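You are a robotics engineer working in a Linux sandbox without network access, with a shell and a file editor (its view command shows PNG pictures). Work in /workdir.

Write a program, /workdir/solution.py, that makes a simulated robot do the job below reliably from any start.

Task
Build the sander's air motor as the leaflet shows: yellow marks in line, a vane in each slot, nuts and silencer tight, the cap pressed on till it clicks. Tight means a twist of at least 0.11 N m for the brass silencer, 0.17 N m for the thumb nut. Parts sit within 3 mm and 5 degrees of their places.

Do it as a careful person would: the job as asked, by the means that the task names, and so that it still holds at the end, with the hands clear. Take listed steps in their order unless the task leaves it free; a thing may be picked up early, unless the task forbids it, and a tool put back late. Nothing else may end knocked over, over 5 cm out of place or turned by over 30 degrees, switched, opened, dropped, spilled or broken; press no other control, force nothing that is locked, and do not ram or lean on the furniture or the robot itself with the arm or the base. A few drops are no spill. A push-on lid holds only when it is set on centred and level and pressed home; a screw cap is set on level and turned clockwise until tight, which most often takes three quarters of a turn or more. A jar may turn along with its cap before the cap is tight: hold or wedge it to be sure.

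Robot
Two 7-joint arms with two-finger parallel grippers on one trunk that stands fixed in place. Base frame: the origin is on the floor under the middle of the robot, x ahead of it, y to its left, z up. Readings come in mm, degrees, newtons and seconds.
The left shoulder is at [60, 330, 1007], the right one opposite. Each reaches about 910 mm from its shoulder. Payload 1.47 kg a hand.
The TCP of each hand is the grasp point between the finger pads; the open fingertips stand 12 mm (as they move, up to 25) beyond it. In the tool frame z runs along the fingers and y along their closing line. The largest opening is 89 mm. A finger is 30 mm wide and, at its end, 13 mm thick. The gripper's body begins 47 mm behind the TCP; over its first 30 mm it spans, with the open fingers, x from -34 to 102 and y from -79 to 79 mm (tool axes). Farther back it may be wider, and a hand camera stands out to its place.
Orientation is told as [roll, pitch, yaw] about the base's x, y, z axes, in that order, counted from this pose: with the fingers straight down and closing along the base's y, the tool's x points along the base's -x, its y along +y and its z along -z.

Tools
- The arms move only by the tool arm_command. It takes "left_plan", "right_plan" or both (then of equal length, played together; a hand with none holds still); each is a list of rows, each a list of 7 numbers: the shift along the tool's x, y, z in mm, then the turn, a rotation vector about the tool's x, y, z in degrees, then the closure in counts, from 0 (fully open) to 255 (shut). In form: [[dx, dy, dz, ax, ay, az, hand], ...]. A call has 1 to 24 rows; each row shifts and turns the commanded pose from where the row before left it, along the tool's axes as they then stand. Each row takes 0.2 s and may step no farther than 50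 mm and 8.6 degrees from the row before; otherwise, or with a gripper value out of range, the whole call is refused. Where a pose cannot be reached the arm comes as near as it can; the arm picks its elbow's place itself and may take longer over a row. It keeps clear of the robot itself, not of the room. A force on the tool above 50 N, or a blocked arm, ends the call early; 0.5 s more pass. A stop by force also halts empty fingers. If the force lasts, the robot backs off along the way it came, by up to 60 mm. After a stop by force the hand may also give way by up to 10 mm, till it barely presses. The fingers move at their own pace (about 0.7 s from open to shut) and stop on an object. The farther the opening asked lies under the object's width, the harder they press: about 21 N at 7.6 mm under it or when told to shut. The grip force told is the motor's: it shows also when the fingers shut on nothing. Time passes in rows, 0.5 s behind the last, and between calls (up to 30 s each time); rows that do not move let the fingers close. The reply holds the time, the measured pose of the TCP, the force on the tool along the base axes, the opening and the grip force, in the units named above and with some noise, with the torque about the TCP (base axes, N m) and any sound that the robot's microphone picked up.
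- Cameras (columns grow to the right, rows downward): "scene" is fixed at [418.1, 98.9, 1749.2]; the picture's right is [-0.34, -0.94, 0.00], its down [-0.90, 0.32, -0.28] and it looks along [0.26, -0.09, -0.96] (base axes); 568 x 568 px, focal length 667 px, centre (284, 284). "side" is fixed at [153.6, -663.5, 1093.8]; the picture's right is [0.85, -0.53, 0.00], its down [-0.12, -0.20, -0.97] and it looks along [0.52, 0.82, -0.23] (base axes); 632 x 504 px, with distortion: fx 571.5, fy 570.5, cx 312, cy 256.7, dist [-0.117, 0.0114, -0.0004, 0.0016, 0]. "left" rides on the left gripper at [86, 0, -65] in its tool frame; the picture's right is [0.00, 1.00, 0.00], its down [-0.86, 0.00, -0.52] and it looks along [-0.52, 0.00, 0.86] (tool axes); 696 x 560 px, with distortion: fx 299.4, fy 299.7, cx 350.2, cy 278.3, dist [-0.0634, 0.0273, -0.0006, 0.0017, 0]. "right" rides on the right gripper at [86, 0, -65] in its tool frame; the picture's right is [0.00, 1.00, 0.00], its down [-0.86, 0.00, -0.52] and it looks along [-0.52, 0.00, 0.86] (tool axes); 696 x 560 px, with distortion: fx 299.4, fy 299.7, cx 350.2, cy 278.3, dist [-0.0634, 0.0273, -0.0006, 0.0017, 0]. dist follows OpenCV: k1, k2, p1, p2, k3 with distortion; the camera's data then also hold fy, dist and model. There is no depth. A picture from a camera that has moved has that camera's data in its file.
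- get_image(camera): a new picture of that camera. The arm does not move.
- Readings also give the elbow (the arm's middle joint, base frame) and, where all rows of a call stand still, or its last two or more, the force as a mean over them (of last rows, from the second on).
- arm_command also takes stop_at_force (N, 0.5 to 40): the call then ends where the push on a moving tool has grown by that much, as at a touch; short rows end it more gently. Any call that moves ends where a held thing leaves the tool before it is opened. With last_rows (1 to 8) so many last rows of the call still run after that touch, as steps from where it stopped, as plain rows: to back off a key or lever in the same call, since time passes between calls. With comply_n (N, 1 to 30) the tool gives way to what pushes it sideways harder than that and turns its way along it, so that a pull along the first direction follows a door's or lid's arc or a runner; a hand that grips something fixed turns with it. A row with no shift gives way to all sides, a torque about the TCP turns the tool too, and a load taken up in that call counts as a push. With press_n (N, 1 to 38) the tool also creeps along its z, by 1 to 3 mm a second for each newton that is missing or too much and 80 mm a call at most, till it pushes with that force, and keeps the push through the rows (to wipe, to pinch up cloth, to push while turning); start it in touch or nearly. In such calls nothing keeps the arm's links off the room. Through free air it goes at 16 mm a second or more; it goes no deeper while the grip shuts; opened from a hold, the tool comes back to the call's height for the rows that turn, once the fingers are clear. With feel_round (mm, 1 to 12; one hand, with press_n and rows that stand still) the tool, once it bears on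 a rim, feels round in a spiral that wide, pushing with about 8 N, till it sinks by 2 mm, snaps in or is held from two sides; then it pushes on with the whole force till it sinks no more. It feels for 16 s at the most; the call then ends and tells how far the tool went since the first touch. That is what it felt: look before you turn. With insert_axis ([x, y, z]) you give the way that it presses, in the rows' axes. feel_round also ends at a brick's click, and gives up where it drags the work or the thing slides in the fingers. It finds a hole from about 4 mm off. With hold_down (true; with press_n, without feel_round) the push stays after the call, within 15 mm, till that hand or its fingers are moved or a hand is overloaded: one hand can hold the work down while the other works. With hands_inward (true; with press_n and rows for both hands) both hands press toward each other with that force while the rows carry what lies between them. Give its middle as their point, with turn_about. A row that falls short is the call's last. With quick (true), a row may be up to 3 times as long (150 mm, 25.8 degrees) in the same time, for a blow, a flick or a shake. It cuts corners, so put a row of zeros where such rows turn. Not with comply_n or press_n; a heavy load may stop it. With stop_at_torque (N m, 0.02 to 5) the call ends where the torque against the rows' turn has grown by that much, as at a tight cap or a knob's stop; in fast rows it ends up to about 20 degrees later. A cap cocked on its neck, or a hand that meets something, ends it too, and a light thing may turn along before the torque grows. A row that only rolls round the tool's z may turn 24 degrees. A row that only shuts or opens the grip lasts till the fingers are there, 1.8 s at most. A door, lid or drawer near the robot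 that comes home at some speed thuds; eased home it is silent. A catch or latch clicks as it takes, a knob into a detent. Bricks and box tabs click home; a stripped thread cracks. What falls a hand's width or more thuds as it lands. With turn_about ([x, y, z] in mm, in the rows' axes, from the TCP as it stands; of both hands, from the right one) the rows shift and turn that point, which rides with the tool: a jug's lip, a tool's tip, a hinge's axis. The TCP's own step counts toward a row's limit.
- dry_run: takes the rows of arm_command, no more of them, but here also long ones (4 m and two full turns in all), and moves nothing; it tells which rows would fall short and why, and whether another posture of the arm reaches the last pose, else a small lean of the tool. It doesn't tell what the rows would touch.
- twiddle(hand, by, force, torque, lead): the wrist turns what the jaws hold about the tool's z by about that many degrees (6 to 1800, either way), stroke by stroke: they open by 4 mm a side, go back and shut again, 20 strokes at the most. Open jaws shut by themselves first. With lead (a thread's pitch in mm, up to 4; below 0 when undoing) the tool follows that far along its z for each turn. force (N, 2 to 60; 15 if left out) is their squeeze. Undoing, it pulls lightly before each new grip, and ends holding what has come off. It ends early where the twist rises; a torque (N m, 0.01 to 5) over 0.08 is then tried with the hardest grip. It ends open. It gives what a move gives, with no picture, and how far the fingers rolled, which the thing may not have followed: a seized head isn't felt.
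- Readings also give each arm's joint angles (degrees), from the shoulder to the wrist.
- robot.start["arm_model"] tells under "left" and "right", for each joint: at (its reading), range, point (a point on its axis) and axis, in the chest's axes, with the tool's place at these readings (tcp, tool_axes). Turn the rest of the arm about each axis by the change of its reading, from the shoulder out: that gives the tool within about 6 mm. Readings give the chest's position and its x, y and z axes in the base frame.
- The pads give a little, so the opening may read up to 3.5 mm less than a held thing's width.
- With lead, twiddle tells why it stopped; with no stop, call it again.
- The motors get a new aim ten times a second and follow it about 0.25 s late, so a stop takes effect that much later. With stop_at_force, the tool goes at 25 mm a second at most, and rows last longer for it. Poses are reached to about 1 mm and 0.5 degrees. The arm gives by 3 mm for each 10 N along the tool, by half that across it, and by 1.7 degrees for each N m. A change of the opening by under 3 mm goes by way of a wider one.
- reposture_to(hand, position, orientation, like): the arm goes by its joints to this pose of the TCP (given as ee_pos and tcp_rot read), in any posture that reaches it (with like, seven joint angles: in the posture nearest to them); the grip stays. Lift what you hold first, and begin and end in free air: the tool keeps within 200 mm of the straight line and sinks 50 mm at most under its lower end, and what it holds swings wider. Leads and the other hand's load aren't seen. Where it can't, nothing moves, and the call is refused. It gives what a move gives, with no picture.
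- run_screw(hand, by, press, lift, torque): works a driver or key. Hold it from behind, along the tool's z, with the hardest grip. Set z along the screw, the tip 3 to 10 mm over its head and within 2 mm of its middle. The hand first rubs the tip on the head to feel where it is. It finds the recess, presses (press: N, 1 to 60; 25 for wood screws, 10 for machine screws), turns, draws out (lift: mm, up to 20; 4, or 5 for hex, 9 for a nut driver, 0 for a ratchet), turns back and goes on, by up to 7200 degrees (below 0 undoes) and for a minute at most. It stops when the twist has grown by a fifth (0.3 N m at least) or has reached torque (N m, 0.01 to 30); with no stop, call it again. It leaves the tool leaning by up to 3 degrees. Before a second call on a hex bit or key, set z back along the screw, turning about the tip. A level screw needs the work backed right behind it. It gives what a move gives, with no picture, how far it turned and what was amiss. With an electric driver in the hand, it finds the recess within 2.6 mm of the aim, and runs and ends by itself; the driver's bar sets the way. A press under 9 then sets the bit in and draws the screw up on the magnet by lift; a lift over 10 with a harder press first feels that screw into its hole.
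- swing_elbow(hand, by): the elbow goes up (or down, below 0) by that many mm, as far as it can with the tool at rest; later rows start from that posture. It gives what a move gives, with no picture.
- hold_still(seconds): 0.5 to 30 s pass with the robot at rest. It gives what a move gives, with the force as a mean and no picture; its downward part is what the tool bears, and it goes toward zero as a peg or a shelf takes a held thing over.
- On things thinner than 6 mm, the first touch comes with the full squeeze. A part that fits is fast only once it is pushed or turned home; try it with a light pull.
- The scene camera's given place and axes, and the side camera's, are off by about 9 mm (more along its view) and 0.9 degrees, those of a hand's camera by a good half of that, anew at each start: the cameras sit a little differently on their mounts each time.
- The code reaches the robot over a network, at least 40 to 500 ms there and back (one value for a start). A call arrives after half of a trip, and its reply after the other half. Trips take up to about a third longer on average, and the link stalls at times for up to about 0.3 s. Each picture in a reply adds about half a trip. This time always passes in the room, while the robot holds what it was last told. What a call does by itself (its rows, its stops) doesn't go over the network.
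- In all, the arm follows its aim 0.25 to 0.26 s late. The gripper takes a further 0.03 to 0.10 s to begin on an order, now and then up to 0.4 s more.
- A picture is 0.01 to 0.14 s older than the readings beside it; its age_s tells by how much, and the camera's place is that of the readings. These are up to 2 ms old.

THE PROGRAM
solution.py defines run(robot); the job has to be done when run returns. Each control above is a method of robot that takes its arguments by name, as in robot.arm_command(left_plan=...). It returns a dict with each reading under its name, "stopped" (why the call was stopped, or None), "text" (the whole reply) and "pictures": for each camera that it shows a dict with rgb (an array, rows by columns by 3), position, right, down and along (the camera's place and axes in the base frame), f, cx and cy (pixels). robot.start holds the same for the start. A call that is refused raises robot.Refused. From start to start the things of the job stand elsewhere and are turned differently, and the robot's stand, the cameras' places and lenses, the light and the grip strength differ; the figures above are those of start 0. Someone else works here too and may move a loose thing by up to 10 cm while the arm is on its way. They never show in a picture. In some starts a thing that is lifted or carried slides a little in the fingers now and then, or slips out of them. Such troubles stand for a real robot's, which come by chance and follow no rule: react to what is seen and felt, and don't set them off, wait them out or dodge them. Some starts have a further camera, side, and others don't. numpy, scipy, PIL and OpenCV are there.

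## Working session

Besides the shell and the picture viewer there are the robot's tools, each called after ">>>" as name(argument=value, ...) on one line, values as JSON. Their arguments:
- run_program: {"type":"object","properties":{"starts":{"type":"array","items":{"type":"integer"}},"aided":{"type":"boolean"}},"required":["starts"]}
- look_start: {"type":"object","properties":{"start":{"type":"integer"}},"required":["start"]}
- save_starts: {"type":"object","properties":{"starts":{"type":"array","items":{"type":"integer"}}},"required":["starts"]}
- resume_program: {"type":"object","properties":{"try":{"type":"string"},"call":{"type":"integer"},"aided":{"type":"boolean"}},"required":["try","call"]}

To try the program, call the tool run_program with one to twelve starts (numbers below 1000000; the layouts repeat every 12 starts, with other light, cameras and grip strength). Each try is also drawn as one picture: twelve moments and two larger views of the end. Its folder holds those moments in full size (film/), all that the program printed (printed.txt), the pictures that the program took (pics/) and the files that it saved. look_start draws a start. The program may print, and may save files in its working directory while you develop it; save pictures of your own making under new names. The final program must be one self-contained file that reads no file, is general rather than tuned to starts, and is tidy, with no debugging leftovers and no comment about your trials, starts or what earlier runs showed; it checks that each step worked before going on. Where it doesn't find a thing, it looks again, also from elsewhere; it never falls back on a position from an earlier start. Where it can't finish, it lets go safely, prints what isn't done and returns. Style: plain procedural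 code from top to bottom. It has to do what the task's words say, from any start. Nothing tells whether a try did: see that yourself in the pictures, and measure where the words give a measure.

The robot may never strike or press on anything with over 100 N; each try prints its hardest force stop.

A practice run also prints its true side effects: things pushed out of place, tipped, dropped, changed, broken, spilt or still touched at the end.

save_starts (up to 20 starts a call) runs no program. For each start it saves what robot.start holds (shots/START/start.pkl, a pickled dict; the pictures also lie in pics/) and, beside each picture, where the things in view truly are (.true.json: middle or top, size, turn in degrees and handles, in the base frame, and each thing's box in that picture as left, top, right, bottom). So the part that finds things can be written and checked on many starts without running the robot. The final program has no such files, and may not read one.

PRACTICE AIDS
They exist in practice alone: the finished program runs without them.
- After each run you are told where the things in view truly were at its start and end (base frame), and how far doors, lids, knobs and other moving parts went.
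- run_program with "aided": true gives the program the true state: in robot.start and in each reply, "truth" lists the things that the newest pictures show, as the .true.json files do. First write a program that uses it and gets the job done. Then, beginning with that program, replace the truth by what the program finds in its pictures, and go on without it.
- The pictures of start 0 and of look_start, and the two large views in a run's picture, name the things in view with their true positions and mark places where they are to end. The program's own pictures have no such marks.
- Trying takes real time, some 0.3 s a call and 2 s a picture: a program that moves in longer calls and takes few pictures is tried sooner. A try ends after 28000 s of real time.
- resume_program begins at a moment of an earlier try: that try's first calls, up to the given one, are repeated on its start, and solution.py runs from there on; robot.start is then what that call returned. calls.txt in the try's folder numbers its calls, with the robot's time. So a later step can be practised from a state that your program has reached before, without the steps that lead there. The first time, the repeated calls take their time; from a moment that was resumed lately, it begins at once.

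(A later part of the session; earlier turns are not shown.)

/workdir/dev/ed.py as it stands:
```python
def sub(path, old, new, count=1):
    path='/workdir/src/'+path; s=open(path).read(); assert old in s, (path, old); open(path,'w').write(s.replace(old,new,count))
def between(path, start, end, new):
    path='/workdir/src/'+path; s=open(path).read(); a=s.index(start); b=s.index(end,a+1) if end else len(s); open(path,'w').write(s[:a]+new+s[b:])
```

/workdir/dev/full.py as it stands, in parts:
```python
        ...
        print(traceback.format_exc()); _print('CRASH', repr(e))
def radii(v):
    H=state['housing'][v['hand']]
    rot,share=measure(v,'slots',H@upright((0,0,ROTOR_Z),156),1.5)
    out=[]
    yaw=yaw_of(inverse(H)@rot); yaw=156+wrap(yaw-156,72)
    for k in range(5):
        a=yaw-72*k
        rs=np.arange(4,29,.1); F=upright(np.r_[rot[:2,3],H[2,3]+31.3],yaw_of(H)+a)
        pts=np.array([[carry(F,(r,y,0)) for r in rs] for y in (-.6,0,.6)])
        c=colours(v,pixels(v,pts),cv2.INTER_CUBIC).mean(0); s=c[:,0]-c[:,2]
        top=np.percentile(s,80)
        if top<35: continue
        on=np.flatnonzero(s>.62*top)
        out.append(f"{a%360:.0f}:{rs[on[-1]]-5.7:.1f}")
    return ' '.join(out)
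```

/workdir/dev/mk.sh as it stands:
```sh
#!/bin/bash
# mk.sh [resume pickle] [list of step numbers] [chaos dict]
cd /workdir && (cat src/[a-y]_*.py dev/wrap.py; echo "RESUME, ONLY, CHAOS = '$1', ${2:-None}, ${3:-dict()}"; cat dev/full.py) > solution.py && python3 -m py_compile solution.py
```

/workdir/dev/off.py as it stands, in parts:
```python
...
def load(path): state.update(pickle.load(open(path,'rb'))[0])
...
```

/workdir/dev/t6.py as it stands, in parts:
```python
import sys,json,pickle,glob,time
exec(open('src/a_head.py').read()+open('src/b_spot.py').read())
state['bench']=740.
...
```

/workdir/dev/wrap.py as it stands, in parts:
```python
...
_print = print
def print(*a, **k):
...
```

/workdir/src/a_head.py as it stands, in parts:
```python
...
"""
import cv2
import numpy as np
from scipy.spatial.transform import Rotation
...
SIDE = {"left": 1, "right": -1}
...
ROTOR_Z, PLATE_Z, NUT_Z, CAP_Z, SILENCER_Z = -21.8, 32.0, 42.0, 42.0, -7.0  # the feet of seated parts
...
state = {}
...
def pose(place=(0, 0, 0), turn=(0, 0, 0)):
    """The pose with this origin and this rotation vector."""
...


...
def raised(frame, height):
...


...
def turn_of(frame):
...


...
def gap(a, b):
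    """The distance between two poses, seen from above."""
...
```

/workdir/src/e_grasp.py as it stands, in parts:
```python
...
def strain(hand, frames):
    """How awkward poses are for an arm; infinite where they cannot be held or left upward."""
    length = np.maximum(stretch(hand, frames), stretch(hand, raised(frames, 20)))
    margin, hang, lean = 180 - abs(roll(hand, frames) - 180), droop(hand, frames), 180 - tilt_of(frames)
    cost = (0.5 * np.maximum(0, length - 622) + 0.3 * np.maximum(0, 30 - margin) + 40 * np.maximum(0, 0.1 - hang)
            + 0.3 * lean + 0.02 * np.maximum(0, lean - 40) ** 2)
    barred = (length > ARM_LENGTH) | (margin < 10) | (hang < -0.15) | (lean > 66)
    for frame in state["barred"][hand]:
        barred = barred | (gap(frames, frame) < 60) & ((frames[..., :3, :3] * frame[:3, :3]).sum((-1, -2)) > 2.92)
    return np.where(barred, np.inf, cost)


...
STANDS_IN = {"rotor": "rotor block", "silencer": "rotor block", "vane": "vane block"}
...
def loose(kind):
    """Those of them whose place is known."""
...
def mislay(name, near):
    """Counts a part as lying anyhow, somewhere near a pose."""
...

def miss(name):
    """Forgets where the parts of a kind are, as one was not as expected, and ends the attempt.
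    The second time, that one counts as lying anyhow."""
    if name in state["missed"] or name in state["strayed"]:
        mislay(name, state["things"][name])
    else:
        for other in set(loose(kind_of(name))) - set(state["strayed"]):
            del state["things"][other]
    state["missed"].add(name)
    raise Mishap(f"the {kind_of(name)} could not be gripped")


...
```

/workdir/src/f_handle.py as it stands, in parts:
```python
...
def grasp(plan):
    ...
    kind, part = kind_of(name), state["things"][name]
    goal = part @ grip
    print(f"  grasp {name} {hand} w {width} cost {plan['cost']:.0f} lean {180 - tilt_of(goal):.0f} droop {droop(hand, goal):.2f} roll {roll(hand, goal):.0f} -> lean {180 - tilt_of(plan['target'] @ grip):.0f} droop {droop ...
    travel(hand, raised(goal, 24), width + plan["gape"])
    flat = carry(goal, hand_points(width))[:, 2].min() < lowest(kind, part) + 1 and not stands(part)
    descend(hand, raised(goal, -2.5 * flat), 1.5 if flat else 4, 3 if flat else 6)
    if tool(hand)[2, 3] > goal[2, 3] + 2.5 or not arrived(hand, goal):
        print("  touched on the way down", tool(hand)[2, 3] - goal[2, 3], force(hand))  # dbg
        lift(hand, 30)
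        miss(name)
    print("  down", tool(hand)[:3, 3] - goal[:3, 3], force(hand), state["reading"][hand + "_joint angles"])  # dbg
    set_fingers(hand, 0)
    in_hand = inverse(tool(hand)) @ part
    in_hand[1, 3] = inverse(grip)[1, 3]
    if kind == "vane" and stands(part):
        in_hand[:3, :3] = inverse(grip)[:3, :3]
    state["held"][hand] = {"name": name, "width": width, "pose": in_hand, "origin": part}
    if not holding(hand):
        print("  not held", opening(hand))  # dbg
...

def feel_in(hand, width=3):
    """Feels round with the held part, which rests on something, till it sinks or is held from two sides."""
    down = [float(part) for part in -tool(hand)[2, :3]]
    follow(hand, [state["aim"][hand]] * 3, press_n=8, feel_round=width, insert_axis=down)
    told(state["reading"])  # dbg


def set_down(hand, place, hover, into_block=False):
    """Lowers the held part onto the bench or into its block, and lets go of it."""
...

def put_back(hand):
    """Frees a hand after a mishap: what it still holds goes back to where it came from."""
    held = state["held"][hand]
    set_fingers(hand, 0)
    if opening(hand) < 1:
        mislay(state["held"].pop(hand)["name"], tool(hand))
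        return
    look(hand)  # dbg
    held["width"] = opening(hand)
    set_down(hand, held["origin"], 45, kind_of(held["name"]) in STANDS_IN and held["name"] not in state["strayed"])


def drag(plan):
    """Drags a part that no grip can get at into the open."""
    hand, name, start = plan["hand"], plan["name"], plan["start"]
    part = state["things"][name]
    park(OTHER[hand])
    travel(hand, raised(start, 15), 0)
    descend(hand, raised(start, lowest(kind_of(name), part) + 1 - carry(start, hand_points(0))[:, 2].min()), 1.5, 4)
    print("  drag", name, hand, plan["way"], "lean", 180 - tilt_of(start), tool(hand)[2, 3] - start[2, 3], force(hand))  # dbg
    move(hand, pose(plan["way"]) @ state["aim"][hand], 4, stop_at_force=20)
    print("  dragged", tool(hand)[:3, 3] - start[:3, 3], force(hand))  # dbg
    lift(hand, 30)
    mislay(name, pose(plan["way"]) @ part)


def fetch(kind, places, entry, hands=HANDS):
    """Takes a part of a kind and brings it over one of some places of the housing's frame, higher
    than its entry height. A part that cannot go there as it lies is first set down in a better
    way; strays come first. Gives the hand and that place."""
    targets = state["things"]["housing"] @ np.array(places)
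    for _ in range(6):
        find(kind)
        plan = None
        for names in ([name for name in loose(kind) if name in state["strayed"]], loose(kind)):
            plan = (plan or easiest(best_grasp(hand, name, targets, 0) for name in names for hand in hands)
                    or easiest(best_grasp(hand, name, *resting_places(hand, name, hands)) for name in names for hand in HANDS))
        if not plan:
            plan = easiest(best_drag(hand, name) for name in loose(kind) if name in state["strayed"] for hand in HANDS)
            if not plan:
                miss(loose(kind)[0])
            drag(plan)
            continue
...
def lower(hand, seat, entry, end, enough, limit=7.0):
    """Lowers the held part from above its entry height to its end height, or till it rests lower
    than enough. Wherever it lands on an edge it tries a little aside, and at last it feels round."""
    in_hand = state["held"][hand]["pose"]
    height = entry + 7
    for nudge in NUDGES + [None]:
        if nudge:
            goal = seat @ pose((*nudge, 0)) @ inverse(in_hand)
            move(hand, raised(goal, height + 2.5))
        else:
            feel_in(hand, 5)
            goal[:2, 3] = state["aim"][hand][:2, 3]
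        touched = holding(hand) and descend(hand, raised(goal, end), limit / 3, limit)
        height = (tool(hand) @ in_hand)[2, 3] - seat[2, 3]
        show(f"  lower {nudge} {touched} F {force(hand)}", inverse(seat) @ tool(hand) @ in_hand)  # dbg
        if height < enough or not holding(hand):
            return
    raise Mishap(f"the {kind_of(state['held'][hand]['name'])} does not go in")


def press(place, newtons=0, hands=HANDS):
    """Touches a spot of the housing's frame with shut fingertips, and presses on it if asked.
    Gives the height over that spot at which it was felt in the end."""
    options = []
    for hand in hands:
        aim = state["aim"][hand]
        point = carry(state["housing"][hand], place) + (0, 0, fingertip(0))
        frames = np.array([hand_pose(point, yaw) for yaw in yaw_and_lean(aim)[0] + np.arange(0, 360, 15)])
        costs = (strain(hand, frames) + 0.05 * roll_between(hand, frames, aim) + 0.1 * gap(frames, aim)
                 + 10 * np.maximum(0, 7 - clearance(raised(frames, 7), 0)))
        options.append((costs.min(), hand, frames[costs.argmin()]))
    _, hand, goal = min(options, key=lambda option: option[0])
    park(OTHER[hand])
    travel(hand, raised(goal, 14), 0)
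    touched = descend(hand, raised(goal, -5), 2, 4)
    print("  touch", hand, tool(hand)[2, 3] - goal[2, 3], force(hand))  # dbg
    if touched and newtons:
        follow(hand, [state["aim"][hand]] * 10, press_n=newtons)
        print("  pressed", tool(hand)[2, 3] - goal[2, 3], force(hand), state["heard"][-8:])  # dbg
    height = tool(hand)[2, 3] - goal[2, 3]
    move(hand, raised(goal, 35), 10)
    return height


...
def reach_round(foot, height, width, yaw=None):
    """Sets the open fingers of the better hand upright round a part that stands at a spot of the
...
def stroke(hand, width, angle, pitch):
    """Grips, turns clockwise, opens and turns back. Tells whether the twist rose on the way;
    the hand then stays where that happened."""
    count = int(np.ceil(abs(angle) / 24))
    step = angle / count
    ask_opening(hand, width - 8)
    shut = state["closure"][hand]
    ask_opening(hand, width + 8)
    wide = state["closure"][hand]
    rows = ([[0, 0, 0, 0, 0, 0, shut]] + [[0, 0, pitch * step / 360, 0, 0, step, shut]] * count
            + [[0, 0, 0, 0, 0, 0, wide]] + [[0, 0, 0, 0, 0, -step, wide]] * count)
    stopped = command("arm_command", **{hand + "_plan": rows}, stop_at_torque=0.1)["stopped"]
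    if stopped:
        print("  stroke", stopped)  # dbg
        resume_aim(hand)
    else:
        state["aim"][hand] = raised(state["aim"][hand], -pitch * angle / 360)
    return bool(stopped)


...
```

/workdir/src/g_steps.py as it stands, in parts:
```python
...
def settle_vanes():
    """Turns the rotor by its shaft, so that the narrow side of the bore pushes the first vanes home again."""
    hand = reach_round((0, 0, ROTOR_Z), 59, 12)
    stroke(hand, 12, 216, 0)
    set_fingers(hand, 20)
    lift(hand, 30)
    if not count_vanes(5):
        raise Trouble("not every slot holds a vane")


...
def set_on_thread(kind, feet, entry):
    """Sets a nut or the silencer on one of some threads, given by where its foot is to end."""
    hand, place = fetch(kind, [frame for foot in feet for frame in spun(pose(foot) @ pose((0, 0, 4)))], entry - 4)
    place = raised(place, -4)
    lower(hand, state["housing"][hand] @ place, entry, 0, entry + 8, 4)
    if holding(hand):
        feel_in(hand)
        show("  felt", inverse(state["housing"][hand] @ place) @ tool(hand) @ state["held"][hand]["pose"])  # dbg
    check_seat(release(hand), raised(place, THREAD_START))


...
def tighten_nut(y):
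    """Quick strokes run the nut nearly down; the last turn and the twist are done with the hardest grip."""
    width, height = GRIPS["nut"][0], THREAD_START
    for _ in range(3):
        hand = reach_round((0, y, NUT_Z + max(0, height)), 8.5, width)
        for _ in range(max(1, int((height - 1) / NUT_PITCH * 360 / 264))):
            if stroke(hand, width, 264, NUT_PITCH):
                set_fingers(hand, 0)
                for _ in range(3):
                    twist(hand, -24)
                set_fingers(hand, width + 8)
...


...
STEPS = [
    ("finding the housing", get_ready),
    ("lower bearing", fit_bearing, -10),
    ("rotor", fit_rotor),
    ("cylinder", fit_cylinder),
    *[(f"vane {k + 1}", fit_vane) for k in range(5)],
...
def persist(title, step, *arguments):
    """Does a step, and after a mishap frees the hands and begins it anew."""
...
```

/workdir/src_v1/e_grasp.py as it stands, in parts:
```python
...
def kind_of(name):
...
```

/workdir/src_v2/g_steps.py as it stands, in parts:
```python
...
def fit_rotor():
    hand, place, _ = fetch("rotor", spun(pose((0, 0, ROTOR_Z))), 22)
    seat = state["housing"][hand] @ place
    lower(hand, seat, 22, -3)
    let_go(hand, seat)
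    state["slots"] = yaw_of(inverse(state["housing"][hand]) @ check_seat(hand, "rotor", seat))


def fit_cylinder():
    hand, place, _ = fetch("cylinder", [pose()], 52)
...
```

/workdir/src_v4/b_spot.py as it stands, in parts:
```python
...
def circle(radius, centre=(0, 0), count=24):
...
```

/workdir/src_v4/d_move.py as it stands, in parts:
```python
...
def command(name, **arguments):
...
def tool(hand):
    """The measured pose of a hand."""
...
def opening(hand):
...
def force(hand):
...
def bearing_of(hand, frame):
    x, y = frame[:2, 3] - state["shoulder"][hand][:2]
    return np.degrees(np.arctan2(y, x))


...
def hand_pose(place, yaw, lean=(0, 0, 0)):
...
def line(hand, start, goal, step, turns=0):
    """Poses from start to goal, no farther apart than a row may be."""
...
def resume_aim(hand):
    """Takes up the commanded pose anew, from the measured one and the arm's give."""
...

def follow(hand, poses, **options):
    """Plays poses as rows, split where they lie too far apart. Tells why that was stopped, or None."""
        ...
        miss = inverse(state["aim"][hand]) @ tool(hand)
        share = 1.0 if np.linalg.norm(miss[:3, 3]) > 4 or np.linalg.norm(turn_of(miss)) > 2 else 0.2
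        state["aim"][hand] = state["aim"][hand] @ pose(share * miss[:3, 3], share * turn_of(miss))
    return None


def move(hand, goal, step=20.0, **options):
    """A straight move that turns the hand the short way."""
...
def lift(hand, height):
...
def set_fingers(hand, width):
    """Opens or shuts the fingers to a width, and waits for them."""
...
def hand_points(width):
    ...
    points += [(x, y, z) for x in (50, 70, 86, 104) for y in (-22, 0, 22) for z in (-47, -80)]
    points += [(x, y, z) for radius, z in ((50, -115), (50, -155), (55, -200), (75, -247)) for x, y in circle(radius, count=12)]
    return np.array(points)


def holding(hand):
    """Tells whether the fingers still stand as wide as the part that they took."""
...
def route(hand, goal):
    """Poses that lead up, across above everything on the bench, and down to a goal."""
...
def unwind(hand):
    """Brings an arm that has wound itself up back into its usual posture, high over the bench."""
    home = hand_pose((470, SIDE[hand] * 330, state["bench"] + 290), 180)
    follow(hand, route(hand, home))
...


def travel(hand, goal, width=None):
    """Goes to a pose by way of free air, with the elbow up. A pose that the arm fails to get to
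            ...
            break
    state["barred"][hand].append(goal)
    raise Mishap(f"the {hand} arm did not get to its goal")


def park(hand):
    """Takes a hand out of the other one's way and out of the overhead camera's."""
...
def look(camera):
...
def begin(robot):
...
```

```bash
cd /workdir; python3 - <<'EOF'
import re,glob,numpy as np
for d in sorted(glob.glob('runs/024_*')+glob.glob('runs/028_*')):
    L=open(d+'/log.txt').read()
    a=np.array([[float(x) for x in m.split()] for m in re.findall(r'  down \[(.*?)\]',L)])
    b=np.array([[float(x) for x in m.split()] for m in re.findall(r'lower \(0, 0\) \w+ F \[.*?\] \[(.*?)\]',L)])
    f=lambda a:' '.join(f'{x:.1f}' for x in np.sort(np.hypot(a[:,0],a[:,1]))[::-1][:5])+f' med {np.median(np.hypot(a[:,0],a[:,1])):.2f}'
    print(d[5:],'down',f(a),'| lower',f(b),'| short',L.count('fell short'))
EOF
grep -n "stopped in" runs/028_start4/trace.txt | head -3 | cut -c150-400; python3 - <<'EOF'
import pickle
s=pickle.load(open('/workdir/runs/028_start4/state_17.pkl','rb'))[0]; print(s['reading']['text'][:1500])
EOF
```

```text
024_start0 down 1.6 1.6 1.4 1.3 1.1 med 0.72 | lower 1.4 1.4 1.3 1.1 1.1 med 0.72 | short 0
024_start1 down 1.3 1.3 1.2 1.0 0.9 med 0.76 | lower 1.2 1.1 1.0 0.8 0.6 med 0.50 | short 0
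024_start11 down 2.3 1.7 1.6 1.2 1.2 med 0.94 | lower 1.7 1.6 1.4 1.3 1.1 med 0.82 | short 2
024_start14 down 1.3 0.8 0.8 0.2 med 0.79 | lower 0.7 0.4 0.1 0.1 med 0.27 | short 0
024_start17 down 1.6 1.2 1.1 0.8 0.8 med 0.65 | lower 1.7 1.5 1.4 1.1 1.0 med 0.54 | short 0
024_start2 down 1.6 1.4 1.4 1.3 1.2 med 1.01 | lower 1.7 1.1 1.1 1.0 1.0 med 0.88 | short 0
024_start4 down 2.3 1.8 1.6 1.6 1.4 med 0.96 | lower 1.3 1.3 1.2 1.2 1.2 med 0.70 | short 1
024_start7 down 1.3 1.1 1.1 1.1 1.1 med 0.70 | lower 2.3 1.5 1.3 1.2 1.2 med 0.94 | short 6
024_start9 down 1.7 1.5 1.4 1.3 1.1 med 1.05 | lower 1.8 1.5 1.2 1.2 1.1 med 0.69 | short 0
028_start0 down 2.4 1.3 1.1 1.1 1.0 med 0.81 | lower 1.2 1.2 1.1 1.1 1.0 med 0.56 | short 0
028_start10 down 1.9 1.8 1.5 1.3 1.3 med 0.80 | lower 1.4 1.3 1.3 1.0 1.0 med 0.46 | short 2
028_start11 down 1.0 0.8 0.6 0.4 0.4 med 0.38 | lower 1.0 0.9 0.7 0.4 0.3 med 0.38 | short 1
028_start3 down 2.1 1.2 1.0 0.9 0.9 med 0.61 | lower 1.1 1.1 1.1 0.9 0.8 med 0.54 | short 0
028_start4 down 2.6 1.6 1.5 1.4 1.3 med 0.87 | lower 5.0 1.7 1.6 1.3 1.1 med 0.70 | short 4
028_start6 down 1.0 0.9 0.9 0.9 0.8 med 0.53 | lower 1.2 1.2 0.9 0.7 0.7 med 0.73 | short 0
028_start7 down 2.0 1.4 0.9 0.8 0.7 med 0.89 | lower 0.8 0.8 0.5 0.4 med 0.62 | short 0
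028_start8 down 1.9 1.8 1.6 1.2 1.1 med 0.67 | lower 1.7 1.2 1.0 1.0 0.8 med 0.97 | short 0
028_start9 down 2.4 1.9 1.5 1.2 0.9 med 0.64 | lower 1.2 1.1 1.1 1.0 0.8 med 0.62 | short 2
56, -5, 66, -66] stopped in row 10 (right hand): the force on the tool changed by as mu
6, 48, -24, 72, -67] stopped in row 10 (left hand): the force on the tool changed by as muc
 66, -21, 64, -71] stopped in row 10 (left hand): the force on the tool changed by as muc
time: 723.2
left_ee_pos: [680.1, 59.6, 885.5]
left_tcp_rot: [0.3, 0.2, 75.2]
left_contact_force: [0.3, 0.8, -0.3]
left_wrist_torque: [0.01, 0.03, 0.03]
left_grip_width: 0.0
left_gripper_force: 22.3
left_joint angles: [13.4, 49.0, 18.2, 60.2, -14.0, 73.1, -75.0]
left_elbow: [302.7, 255.8, 1161.2]
right_ee_pos: [398.7, -470.3, 1003.9]
right_tcp_rot: [-0.1, -0.3, -120.2]
right_contact_force: [0.5, 0.1, 0.0]
right_wrist_torque: [0.0, 0.02, -0.04]
right_grip_width: 52.6
right_gripper_force: 0.1
right_joint angles: [47.1, -42.0, -53.9, 129.6, -33.4, 80.4, -51.9]
right_elbow: [-26.2, -487.9, 1245.6]
left joints allow a turn about the tool's z of: [110.0, -270.0]
chest position: [0.1, 0.1, 1007.1]
chest axes: [[1.0, 0.0, 0.0], [0.0, 1.0, 0.0], [0.0, 0.0, 1.0]]
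```

```bash
cd /workdir; cat > /tmp/ed6.py <<'EOF'
exec(open('/workdir/dev/ed.py').read())
# arm
sub('d_move.py','''        share = 1.0 if np.linalg.norm(miss[:3, 3]) > 4 or np.linalg.norm(turn_of(miss)) > 2 else 0.2
        state["aim"][hand] = state["aim"][hand] @ pose(share * miss[:3, 3], share * turn_of(miss))
''','''        state["aim"][hand] = state["aim"][hand] @ pose(beyond(miss[:3, 3], 1.0), beyond(turn_of(miss), 0.5))
''')
sub('d_move.py','''def follow(hand''','''def beyond(error, scatter):
    """The part of an error that is worth correcting, given the arm's scatter."""
    return error * max(0.2, 1 - scatter / (np.linalg.norm(error) + 1e-9))


def follow(hand''')
sub('d_move.py','''    points += [(x, y, z) for radius, z in ((50, -115), (50, -155), (55, -200), (75, -247)) for x, y in circle(radius, count=12)]
''','''    for radius, z in ((50, -80), (50, -100), (50, -125), (50, -155), (55, -200), (75, -247)):
        points += [(x, y, z) for x, y in circle(radius, count=18)]
''')
between('d_move.py','''    home = hand_pose((470''','''def travel''','''    home = hand_pose((530, SIDE[hand] * 330, state["bench"] + 290), 180)
    follow(hand, route(hand, home))
    command("swing_elbow", hand=hand, by=250)
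    with contextlib.suppress(Mishap):
        command("reposture_to", hand=hand, position=home[:3, 3].tolist(), orientation=[0, 0, 180], like=[0, 0, 0, 116, 0, 64, 0])
    print("  unwound", state["reading"][hand + "_joint angles"])  # dbg
    resume_aim(hand)


''')
sub('a_head.py','import cv2\n','import contextlib\n\nimport cv2\n')
sub('d_move.py','''    x, y = frame[:2, 3] - state["shoulder"][hand][:2]
    return np.degrees(np.arctan2(y, x))''','''    way = frame[..., :3, 3] - state["shoulder"][hand]
    return np.degrees(np.arctan2(way[..., 1], way[..., 0]))''')
sub('e_grasp.py','''            + 0.3 * lean + 0.02 * np.maximum(0, lean - 40) ** 2)''','''            + 0.3 * lean + 0.02 * np.maximum(0, lean - 40) ** 2 + 4 * np.maximum(0, -SIDE[hand] * bearing_of(hand, frames) - 38))''')
# slips back into the block
sub('f_handle.py','''        miss(name)
    state["things"][name] = part
''','''        miss(name)
    if kind_of(name) in STANDS_IN:
        state["missed"].discard(name)
    state["things"][name] = part
''')
sub('f_handle.py','''        lift(hand, 30)
        miss(name)
    print("  down"''','''        state["barred"][hand].append(goal)
        lift(hand, 30)
        miss(name)
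    print("  down"''')
between('f_handle.py','''def put_back''','''def drag''','''def put_back(hand):
    """Frees a hand after a mishap: what it still holds goes back to where it came from. A part
    lost over its block may have dropped back in, so it is looked for there first."""
    held = state["held"][hand]
    name = held["name"]
    from_block = kind_of(name) in STANDS_IN and name not in state["strayed"]
    set_fingers(hand, 0)
    if opening(hand) > 1:
        look(hand)  # dbg
        held["width"] = opening(hand)
        set_down(hand, held["origin"], 45, from_block)
        return
    del state["held"][hand]
    if from_block:
        state["taken"].discard(name)
        state["missed"].add(name)
        state["things"][name] = held["origin"]
    else:
        mislay(name, tool(hand))


''')
sub('f_handle.py','''if name in state["strayed"]], loose(kind)):''','''if name in {*state["strayed"], *state["missed"]}], loose(kind)):''')
sub('f_handle.py','''    move(hand, pose(plan["way"]) @ state["aim"][hand], 4, stop_at_force=20)
''','''    aim = state["aim"][hand]
    follow(hand, [aim] * 6 + line(hand, aim, pose(plan["way"]) @ aim, 5), press_n=5, insert_axis=downward(hand))
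''')
sub('f_handle.py','''def feel_in(hand, width=3):
    """Feels round with the held part, which rests on something, till it sinks or is held from two sides."""
    down = [float(part) for part in -tool(hand)[2, :3]]
    follow(hand, [state["aim"][hand]] * 3, press_n=8, feel_round=width, insert_axis=down)
''','''def downward(hand):
    """The way down, in the tool's axes."""
    return (-tool(hand)[2, :3]).tolist()


def feel_in(hand, width=3):
    """Feels round with the held part, which rests on something, till it sinks or is held from two sides."""
    follow(hand, [state["aim"][hand]] * 3, press_n=8, feel_round=width, insert_axis=downward(hand))
''')
sub('f_handle.py','''            move(hand, raised(goal, height + 2.5))
''','''            for _ in range(3):
                move(hand, raised(goal, height + 2.5))
                if gap(tool(hand), goal) < 1.3:
                    break
''')
sub('g_steps.py','''    lower(hand, state["housing"][hand] @ place, entry, 0, entry + 8, 4)
    if holding(hand):
''','''    seat = state["housing"][hand] @ place
    for _ in range(3):
        lower(hand, seat, entry, 0, entry + 8, 4)
        if not holding(hand) or gap(tool(hand) @ state["held"][hand]["pose"], seat) < 2:
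            break
    if holding(hand):
''')
EOF
python3 /tmp/ed6.py; cat > dev/e8.py <<'EOF'
import traceback
exec(open('/workdir/dev/full.py').read().split('def radii')[1].join(['def radii','']))
def run(robot):
    begin(robot)
    n=int(abs(robot.start['left_ee_pos'][0])*10)
    try:
        for s in STEPS[:9]: persist(*s)
        _print('0', radii(look('right')))
        V=[(0,0),(-2.5,0),(-2.5,-1.5),(2,0),(-1.2,0)]
        for k in range(10):
            v=V[(k+n)%5]
            hand = reach_round((0, 0, ROTOR_Z), 59, 12)
            set_fingers(hand,4); move(hand,pose((*v,0))@state['aim'][hand]); F=force(hand)
            st=stroke(hand, 12, 216, 0); set_fingers(hand,20); lift(hand,30)
            r=radii(look(hand)); _print(v,int(st),round(np.linalg.norm(F)),r.split()[0][:3],' '.join(x.split(':')[1] for x in r.split()))
        command('arm_command',right_plan=[[0,0,0,0,0,0,0]])
        park('left')
        a=hand_pose((473,-177,800),-162,(0,0,0))@pose(turn=(0,54.8,0)); park('right'); travel('left',a); _print(state['reading']['left_joint angles']); park('left'); _print(state['reading']['left_joint angles'])
    except Exception as e:
        _print(repr(e)); print(traceback.format_exc())
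EOF
python3 - <<'EOF'
s=open('/workdir/dev/e8.py').read(); f=open('/workdir/dev/full.py').read()
a=s.index("exec("); b=s.index("\n",a)
open('/workdir/dev/e8.py','w').write(s[:a]+f[f.index('def radii'):]+s[b:])
EOF
dev/build.sh dev/e8.py; python3 -c "
import sys; sys.path.insert(0,'/workdir'); import solution as s, numpy as np
from scipy.spatial.transform import Rotation as R
a=s.hand_pose((473,-177,800),-162,(0,0,0))@s.pose(turn=(0,54.8,0)); print(R.from_matrix((a@s.FINGERS_DOWN)[:3,:3]).as_euler('xyz',degrees=True))"
```

```text
[  -0.    54.8 -162. ]
```

>>> run_program(starts=[0,3,4,10], aided=true)

```text
start 0: the program ran to its end; ended at 434 s after 252 calls; force stops 0; side effects: none; picture: runs/029_start0/film.png
truly, at the start (base frame, mm): ball bearing middle [556.0, 184.0, 745.0], turned -111.0 degrees; ball bearing middle [570.0, 269.0, 745.0], turned -127.0 degrees; slotted rotor middle [847.0, 190.0, 784.0], turned -95.0 degrees; motor cylinder middle [684.0, 273.0, 756.0], turned -123.0 degrees; rotor vane middle [545.0, -54.0, 764.0], turned 12.0 degrees; rotor vane middle [553.0, -91.0, 764.0], turned 12.0 degrees; rotor vane middle [561.0, -128.0, 764.0], turned 12.0 degrees; rotor vane middle [569.0, -165.0, 764.0], turned 12.0 degrees; rotor vane middle [577.0, -203.0, 764.0], turned 12.0 degrees; end plate middle [675.0, -140.0, 748.0], turned -101.0 degrees; thumb nut middle [824.0, -53.0, 749.0], turned -101.0 degrees; thumb nut middle [780.0, -192.0, 749.0], turned -123.0 degrees; dust cap middle [724.0, -268.0, 747.0], turned -59.0 degrees; brass silencer middle [842.0, 131.0, 786.0], turned -95.0 degrees; vane block middle [561.0, -128.0, 750.0], turned -78.0 degrees
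truly, at the end (base frame, mm): ball bearing middle [556.0, 184.0, 745.0], turned -111.0 degrees; ball bearing middle [680.0, 60.0, 773.0], turned -139.0 degrees; slotted rotor middle [680.0, 60.0, 790.0], turned 32.0 degrees; motor cylinder middle [680.0, 60.0, 794.0], turned -90.0 degrees; rotor vane middle [677.0, 75.0, 794.0], turned -72.0 degrees; rotor vane middle [665.0, 61.0, 794.0], turned -3.0 degrees; rotor vane middle [675.0, 45.0, 794.0], turned 71.0 degrees; rotor vane middle [693.0, 50.0, 794.0], turned 141.0 degrees; rotor vane middle [694.0, 69.0, 794.0], turned -148.0 degrees; end plate middle [675.0, -140.0, 748.0], turned -101.0 degrees; thumb nut middle [824.0, -53.0, 749.0], turned -101.0 degrees; thumb nut middle [780.0, -192.0, 749.0], turned -123.0 degrees; dust cap middle [724.0, -268.0, 747.0], turned -59.0 degrees; brass silencer middle [842.0, 131.0, 786.0], turned -94.0 degrees
0 157:13.8 85:14.8 13:15.4 301:17.1 229:15.4
(-1.2, 0) 0 7 174 22.7 15.4 15.0 15.2 14.9
(0, 0) 0 1 187 23.0 14.9 14.9 15.4 16.5
(-2.5, 0) 0 7 129 14.3 14.6 13.3 15.9 13.8
(-2.5, -1.5) 0 4 139 14.6 15.2 15.7 13.9
(2, 0) 0 2 154 15.1 15.4 15.9 16.5 15.4
(-1.2, 0) 0 3 169 13.9 15.1 15.0 15.6 14.8
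(0, 0) 0 1 181 22.7 14.6 15.2 16.3 15.9
(-2.5, 0) 0 3 130 14.4 15.3 14.4 16.0 13.9
(-2.5, -1.5) 0 4 157 14.3 14.8 15.3 16.8 14.5
(2, 0) 0 4 177 23.2 15.5 15.9 16.2 15.2
[-64.4, -91.1, 101.7, 89.2, 38.7, 46.3, 71.0]
[-4.0, -22.6, -16.4, 133.0, -6.4, 68.5, -76.6]

start 3: the program ran to its end; ended at 448 s after 252 calls; force stops 0; side effects: none; picture: runs/029_start3/film.png
truly, at the start (base frame, mm): ball bearing middle [612.0, 144.0, 745.0], turned -84.0 degrees; ball bearing middle [578.0, 236.0, 745.0], turned -97.0 degrees; slotted rotor middle [776.0, 294.0, 784.0], turned -58.0 degrees; motor cylinder middle [676.0, 310.0, 756.0], turned -83.0 degrees; rotor vane middle [553.0, -65.0, 764.0], turned 10.0 degrees; rotor vane middle [560.0, -102.0, 764.0], turned 10.0 degrees; rotor vane middle [566.0, -140.0, 764.0], turned 10.0 degrees; rotor vane middle [572.0, -177.0, 764.0], turned 10.0 degrees; rotor vane middle [578.0, -215.0, 764.0], turned 10.0 degrees; end plate middle [708.0, -167.0, 748.0], turned -75.0 degrees; thumb nut middle [786.0, -31.0, 749.0], turned -109.0 degrees; thumb nut middle [788.0, -205.0, 749.0], turned -82.0 degrees; dust cap middle [610.0, -297.0, 747.0], turned -94.0 degrees; brass silencer middle [807.0, 243.0, 786.0], turned -58.0 degrees; vane block middle [566.0, -140.0, 750.0], turned -80.0 degrees
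truly, at the end (base frame, mm): ball bearing middle [612.0, 144.0, 745.0], turned -84.0 degrees; ball bearing middle [680.0, 60.0, 773.0], turned -117.0 degrees; slotted rotor middle [680.0, 60.0, 790.0], turned 25.0 degrees; motor cylinder middle [680.0, 60.0, 794.0], turned -90.0 degrees; rotor vane middle [696.0, 67.0, 794.0], turned -153.0 degrees; rotor vane middle [678.0, 76.0, 794.0], turned -81.0 degrees; rotor vane middle [666.0, 63.0, 794.0], turned -7.0 degrees; rotor vane middle [692.0, 48.0, 794.0], turned 133.0 degrees; rotor vane middle [673.0, 46.0, 794.0], turned 63.0 degrees; end plate middle [708.0, -167.0, 748.0], turned -75.0 degrees; thumb nut middle [786.0, -31.0, 749.0], turned -109.0 degrees; thumb nut middle [788.0, -205.0, 749.0], turned -82.0 degrees; dust cap middle [610.0, -297.0, 747.0], turned -94.0 degrees; brass silencer middle [807.0, 243.0, 786.0], turned -58.0 degrees; vane block middle [565.0, -140.0, 750.0], turned -80.0 degrees
0 156:13.8 84:14.6 12:14.7 300:16.4 228:15.1
(-1.2, 0) 0 2 168 13.8 15.0 15.1 15.8 14.8
(0, 0) 0 1 180 22.4 14.9 16.1 16.2 15.4
(-2.5, 0) 0 4 191 13.8 14.8 15.2 11.9 15.7
(-2.5, -1.5) 0 3 131 15.0 15.3 13.3 16.0 14.2
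(2, 0) 0 2 137 15.4 16.0 16.3 16.5 15.5
(-1.2, 0) 0 2 136 14.7 15.8 15.3 16.8 14.2
(0, 0) 0 1 146 14.8 15.6 16.5 16.0 14.3
(-2.5, 0) 0 3 154 14.2 15.1 15.5 17.2 14.4
(-2.5, -1.5) 0 3 165 14.0 15.0 15.7 17.0 14.9
(2, 0) 0 3 169 14.8 16.1 16.9 16.3 15.2
[-65.7, -86.2, 105.6, 89.3, 30.8, 44.1, 75.1]
[-11.9, -21.4, -9.1, 132.3, -3.6, 68.7, -79.3]

start 4: the program ran to its end; ended at 449 s after 266 calls; force stops 0; side effects: none; picture: runs/029_start4/film.png
truly, at the start (base frame, mm): ball bearing middle [613.0, 201.0, 745.0], turned -82.0 degrees; ball bearing middle [693.0, 171.0, 745.0], turned -106.0 degrees; slotted rotor middle [859.0, 167.0, 784.0], turned -105.0 degrees; motor cylinder middle [677.0, 313.0, 756.0], turned -92.0 degrees; rotor vane middle [521.0, -145.0, 764.0], turned 3.0 degrees; rotor vane middle [523.0, -183.0, 764.0], turned 3.0 degrees; rotor vane middle [525.0, -221.0, 764.0], turned 3.0 degrees; rotor vane middle [527.0, -259.0, 764.0], turned 3.0 degrees; rotor vane middle [529.0, -297.0, 764.0], turned 3.0 degrees; end plate middle [609.0, -205.0, 748.0], turned -98.0 degrees; thumb nut middle [716.0, -176.0, 749.0], turned -61.0 degrees; thumb nut middle [769.0, -138.0, 749.0], turned -88.0 degrees; dust cap middle [710.0, -299.0, 747.0], turned -107.0 degrees; brass silencer middle [843.0, 109.0, 786.0], turned -105.0 degrees; vane block middle [525.0, -221.0, 750.0], turned -87.0 degrees
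truly, at the end (base frame, mm): ball bearing middle [680.0, 59.0, 773.0], turned -90.0 degrees; ball bearing middle [693.0, 171.0, 745.0], turned -106.0 degrees; slotted rotor middle [680.0, 59.0, 790.0], turned -12.0 degrees; motor cylinder middle [680.0, 60.0, 794.0], turned -90.0 degrees; rotor vane middle [687.0, 72.0, 794.0], turned -118.0 degrees; rotor vane middle [670.0, 70.0, 794.0], turned -47.0 degrees; rotor vane middle [695.0, 56.0, 794.0], turned 170.0 degrees; rotor vane middle [667.0, 53.0, 794.0], turned 25.0 degrees; rotor vane middle [682.0, 43.0, 794.0], turned 96.0 degrees; end plate middle [609.0, -205.0, 748.0], turned -98.0 degrees; thumb nut middle [716.0, -176.0, 749.0], turned -61.0 degrees; thumb nut middle [769.0, -138.0, 749.0], turned -88.0 degrees; dust cap middle [710.0, -299.0, 747.0], turned -107.0 degrees; brass silencer middle [843.0, 109.0, 786.0], turned -105.0 degrees; vane block middle [525.0, -219.0, 750.0], turned -86.0 degrees
0 159:13.3 87:14.6 15:15.9 303:16.3 231:15.4
(2, 0) 0 4 172 15.2 15.6 16.9 15.7 15.7
(-1.2, 0) 0 1 181 22.7 14.9 15.7 15.8 15.0
(0, 0) 0 2 190 14.5 14.8 15.2 15.9 15.9
(-2.5, 0) 0 3 131 14.3 15.2 14.8 16.1 13.8
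(-2.5, -1.5) 0 3 137 14.5 14.8 16.0 14.1
(2, 0) 0 3 145 15.3 17.0 16.9 15.0
(-1.2, 0) 0 1 159 14.2 14.6 14.8 15.1
(0, 0) 0 1 175 23.2 15.5 17.4 16.3 15.3
(-2.5, 0) 0 5 189 13.8 14.4 16.2 15.8 15.3
(-2.5, -1.5) 0 3 132 14.8 14.8 15.1 15.9 14.2
[-64.7, -89.6, 102.6, 89.0, 36.9, 46.1, 71.6]
[-22.9, -21.0, 0.4, 132.1, 0.0, 68.7, -82.4]

start 10: the program ran to its end; ended at 473 s after 257 calls; force stops 0; side effects: none; picture: runs/029_start10/film.png
truly, at the start (base frame, mm): ball bearing middle [609.0, 208.0, 745.0], turned -99.0 degrees; ball bearing middle [578.0, 327.0, 745.0], turned -100.0 degrees; slotted rotor middle [779.0, 264.0, 784.0], turned -95.0 degrees; motor cylinder middle [651.0, 315.0, 756.0], turned -83.0 degrees; rotor vane middle [576.0, -114.0, 764.0], turned -14.0 degrees; rotor vane middle [566.0, -151.0, 764.0], turned -14.0 degrees; rotor vane middle [557.0, -188.0, 764.0], turned -14.0 degrees; rotor vane middle [547.0, -225.0, 764.0], turned -14.0 degrees; rotor vane middle [538.0, -262.0, 764.0], turned -14.0 degrees; end plate middle [679.0, -150.0, 748.0], turned -99.0 degrees; thumb nut middle [816.0, -76.0, 749.0], turned -121.0 degrees; thumb nut middle [761.0, -184.0, 749.0], turned -88.0 degrees; dust cap middle [725.0, -329.0, 747.0], turned -83.0 degrees; brass silencer middle [773.0, 204.0, 786.0], turned -95.0 degrees; vane block middle [557.0, -188.0, 750.0], turned -104.0 degrees
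truly, at the end (base frame, mm): ball bearing middle [680.0, 59.0, 773.0], turned -113.0 degrees; ball bearing middle [578.0, 327.0, 745.0], turned -100.0 degrees; slotted rotor middle [680.0, 59.0, 790.0], turned 26.0 degrees; motor cylinder middle [680.0, 60.0, 794.0], turned -90.0 degrees; rotor vane middle [691.0, 48.0, 794.0], turned 136.0 degrees; rotor vane middle [694.0, 66.0, 794.0], turned -152.0 degrees; rotor vane middle [678.0, 74.0, 794.0], turned -82.0 degrees; rotor vane middle [665.0, 61.0, 794.0], turned -9.0 degrees; rotor vane middle [673.0, 46.0, 794.0], turned 63.0 degrees; end plate middle [679.0, -150.0, 748.0], turned -99.0 degrees; thumb nut middle [816.0, -76.0, 749.0], turned -121.0 degrees; thumb nut middle [761.0, -184.0, 749.0], turned -88.0 degrees; dust cap middle [725.0, -329.0, 747.0], turned -83.0 degrees; brass silencer middle [773.0, 204.0, 786.0], turned -95.0 degrees; vane block middle [556.0, -188.0, 750.0], turned -104.0 degrees
0 157:13.6 85:14.5 13:16.7 301:16.5 229:15.7
(2, 0) 0 4 163 15.2 16.0 17.0 15.7 15.4
(-1.2, 0) 0 3 172 13.7 14.5 14.6 16.0 15.2
(0, 0) 0 2 187 23.2 15.5 16.0 16.0 15.4
(-2.5, 0) 0 2 124 14.4 14.8 14.1 16.0 13.8
(-2.5, -1.5) 0 2 134 14.7 15.1 14.7 15.9 14.3
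(2, 0) 0 4 134 15.0 15.6 15.5 16.3 15.6
(-1.2, 0) 0 1 146 14.3 15.0 15.8 16.3 14.0
(0, 0) 0 1 151 15.0 15.8 15.8 15.8 15.4
(-2.5, 0) 0 2 156 14.0 15.0 15.1 14.9
(-2.5, -1.5) 0 3 170 14.3 15.0 15.1 15.8 14.7
[-71.2, -72.3, 118.0, 90.3, 3.8, 39.9, 91.0]
[-11.3, -20.8, -9.9, 132.4, -3.4, 68.5, -79.2]
```

```bash
cd /workdir; grep -h -A3 "swing elbow" runs/029_start0/log.txt | tail -5 | cut -c1-140; tail -4 runs/029_start0/trace.txt | sed -E 's/ T \[[^]]*\]//' | cut -c1-170; cat > /tmp/ed7.py <<'EOF'
exec(open('/workdir/dev/ed.py').read())
sub('g_steps.py','''    """Turns the rotor by its shaft, so that the narrow side of the bore pushes the first vanes home again."""
    hand = reach_round((0, 0, ROTOR_Z), 59, 12)
''','''    """Turns the rotor by its shaft, leaning it toward the narrow side of the bore, which pushes the
    first vanes home again."""
    hand = reach_round((0, 0, ROTOR_Z), 59, 12)
    set_fingers(hand, 4)
    move(hand, pose(-1.5 * state["housing"][hand][:3, 0]) @ state["aim"][hand])
''')
EOF
python3 /tmp/ed7.py; dev/mk.sh
```

```text
  swing elbow [-64.4, -91.1, 101.7, 89.2, 38.7, 46.3, 71.0]
  -> [-107.2, -48.2, 170.0, 87.3, -60.4, 57.4, 124.9] [ 1.04 -0.44 -0.39]
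  unwind
  unwound [-5.0, -1.5, 5.0, 108.3, 0.1, 73.5, -0.1]
249 427.8 arm_com l 20  [528.6, 327.8, 1030.2] [0.0, 0.1, -179.8] F [0.2, 0.6, -0.8] w 20.3 0.0 J [-112, 5, 114, 109, -5, 73, 4] 
250 428.7 swing_e l 0 {'hand': 'left', 'by': 250} [528.6, 327.5, 1030.1] [0.0, 0.1, -179.8] F [1.2, -0.6, -0.5] w 20.3 0.1 J [-112, 5, 114, 109, -5, 73, 4] 
251 431.8 repostu l 0 {'hand': 'left', 'position': [530.0, 330.0, 1029.8453127919997], 'orientation': [0, 0, 180], 'like': [0, 0, 0, 116, 0, 64, 0]} [530.0, 329.5, 1029.5
252 434.3 arm_com l 10  [397.7, 470.2, 999.2] [-0.3, 0.3, 120.2] F [0.2, -0.8, -0.2] w 20.3 0.0 J [-4, -23, -16, 133, -6, 68, -77] 
```

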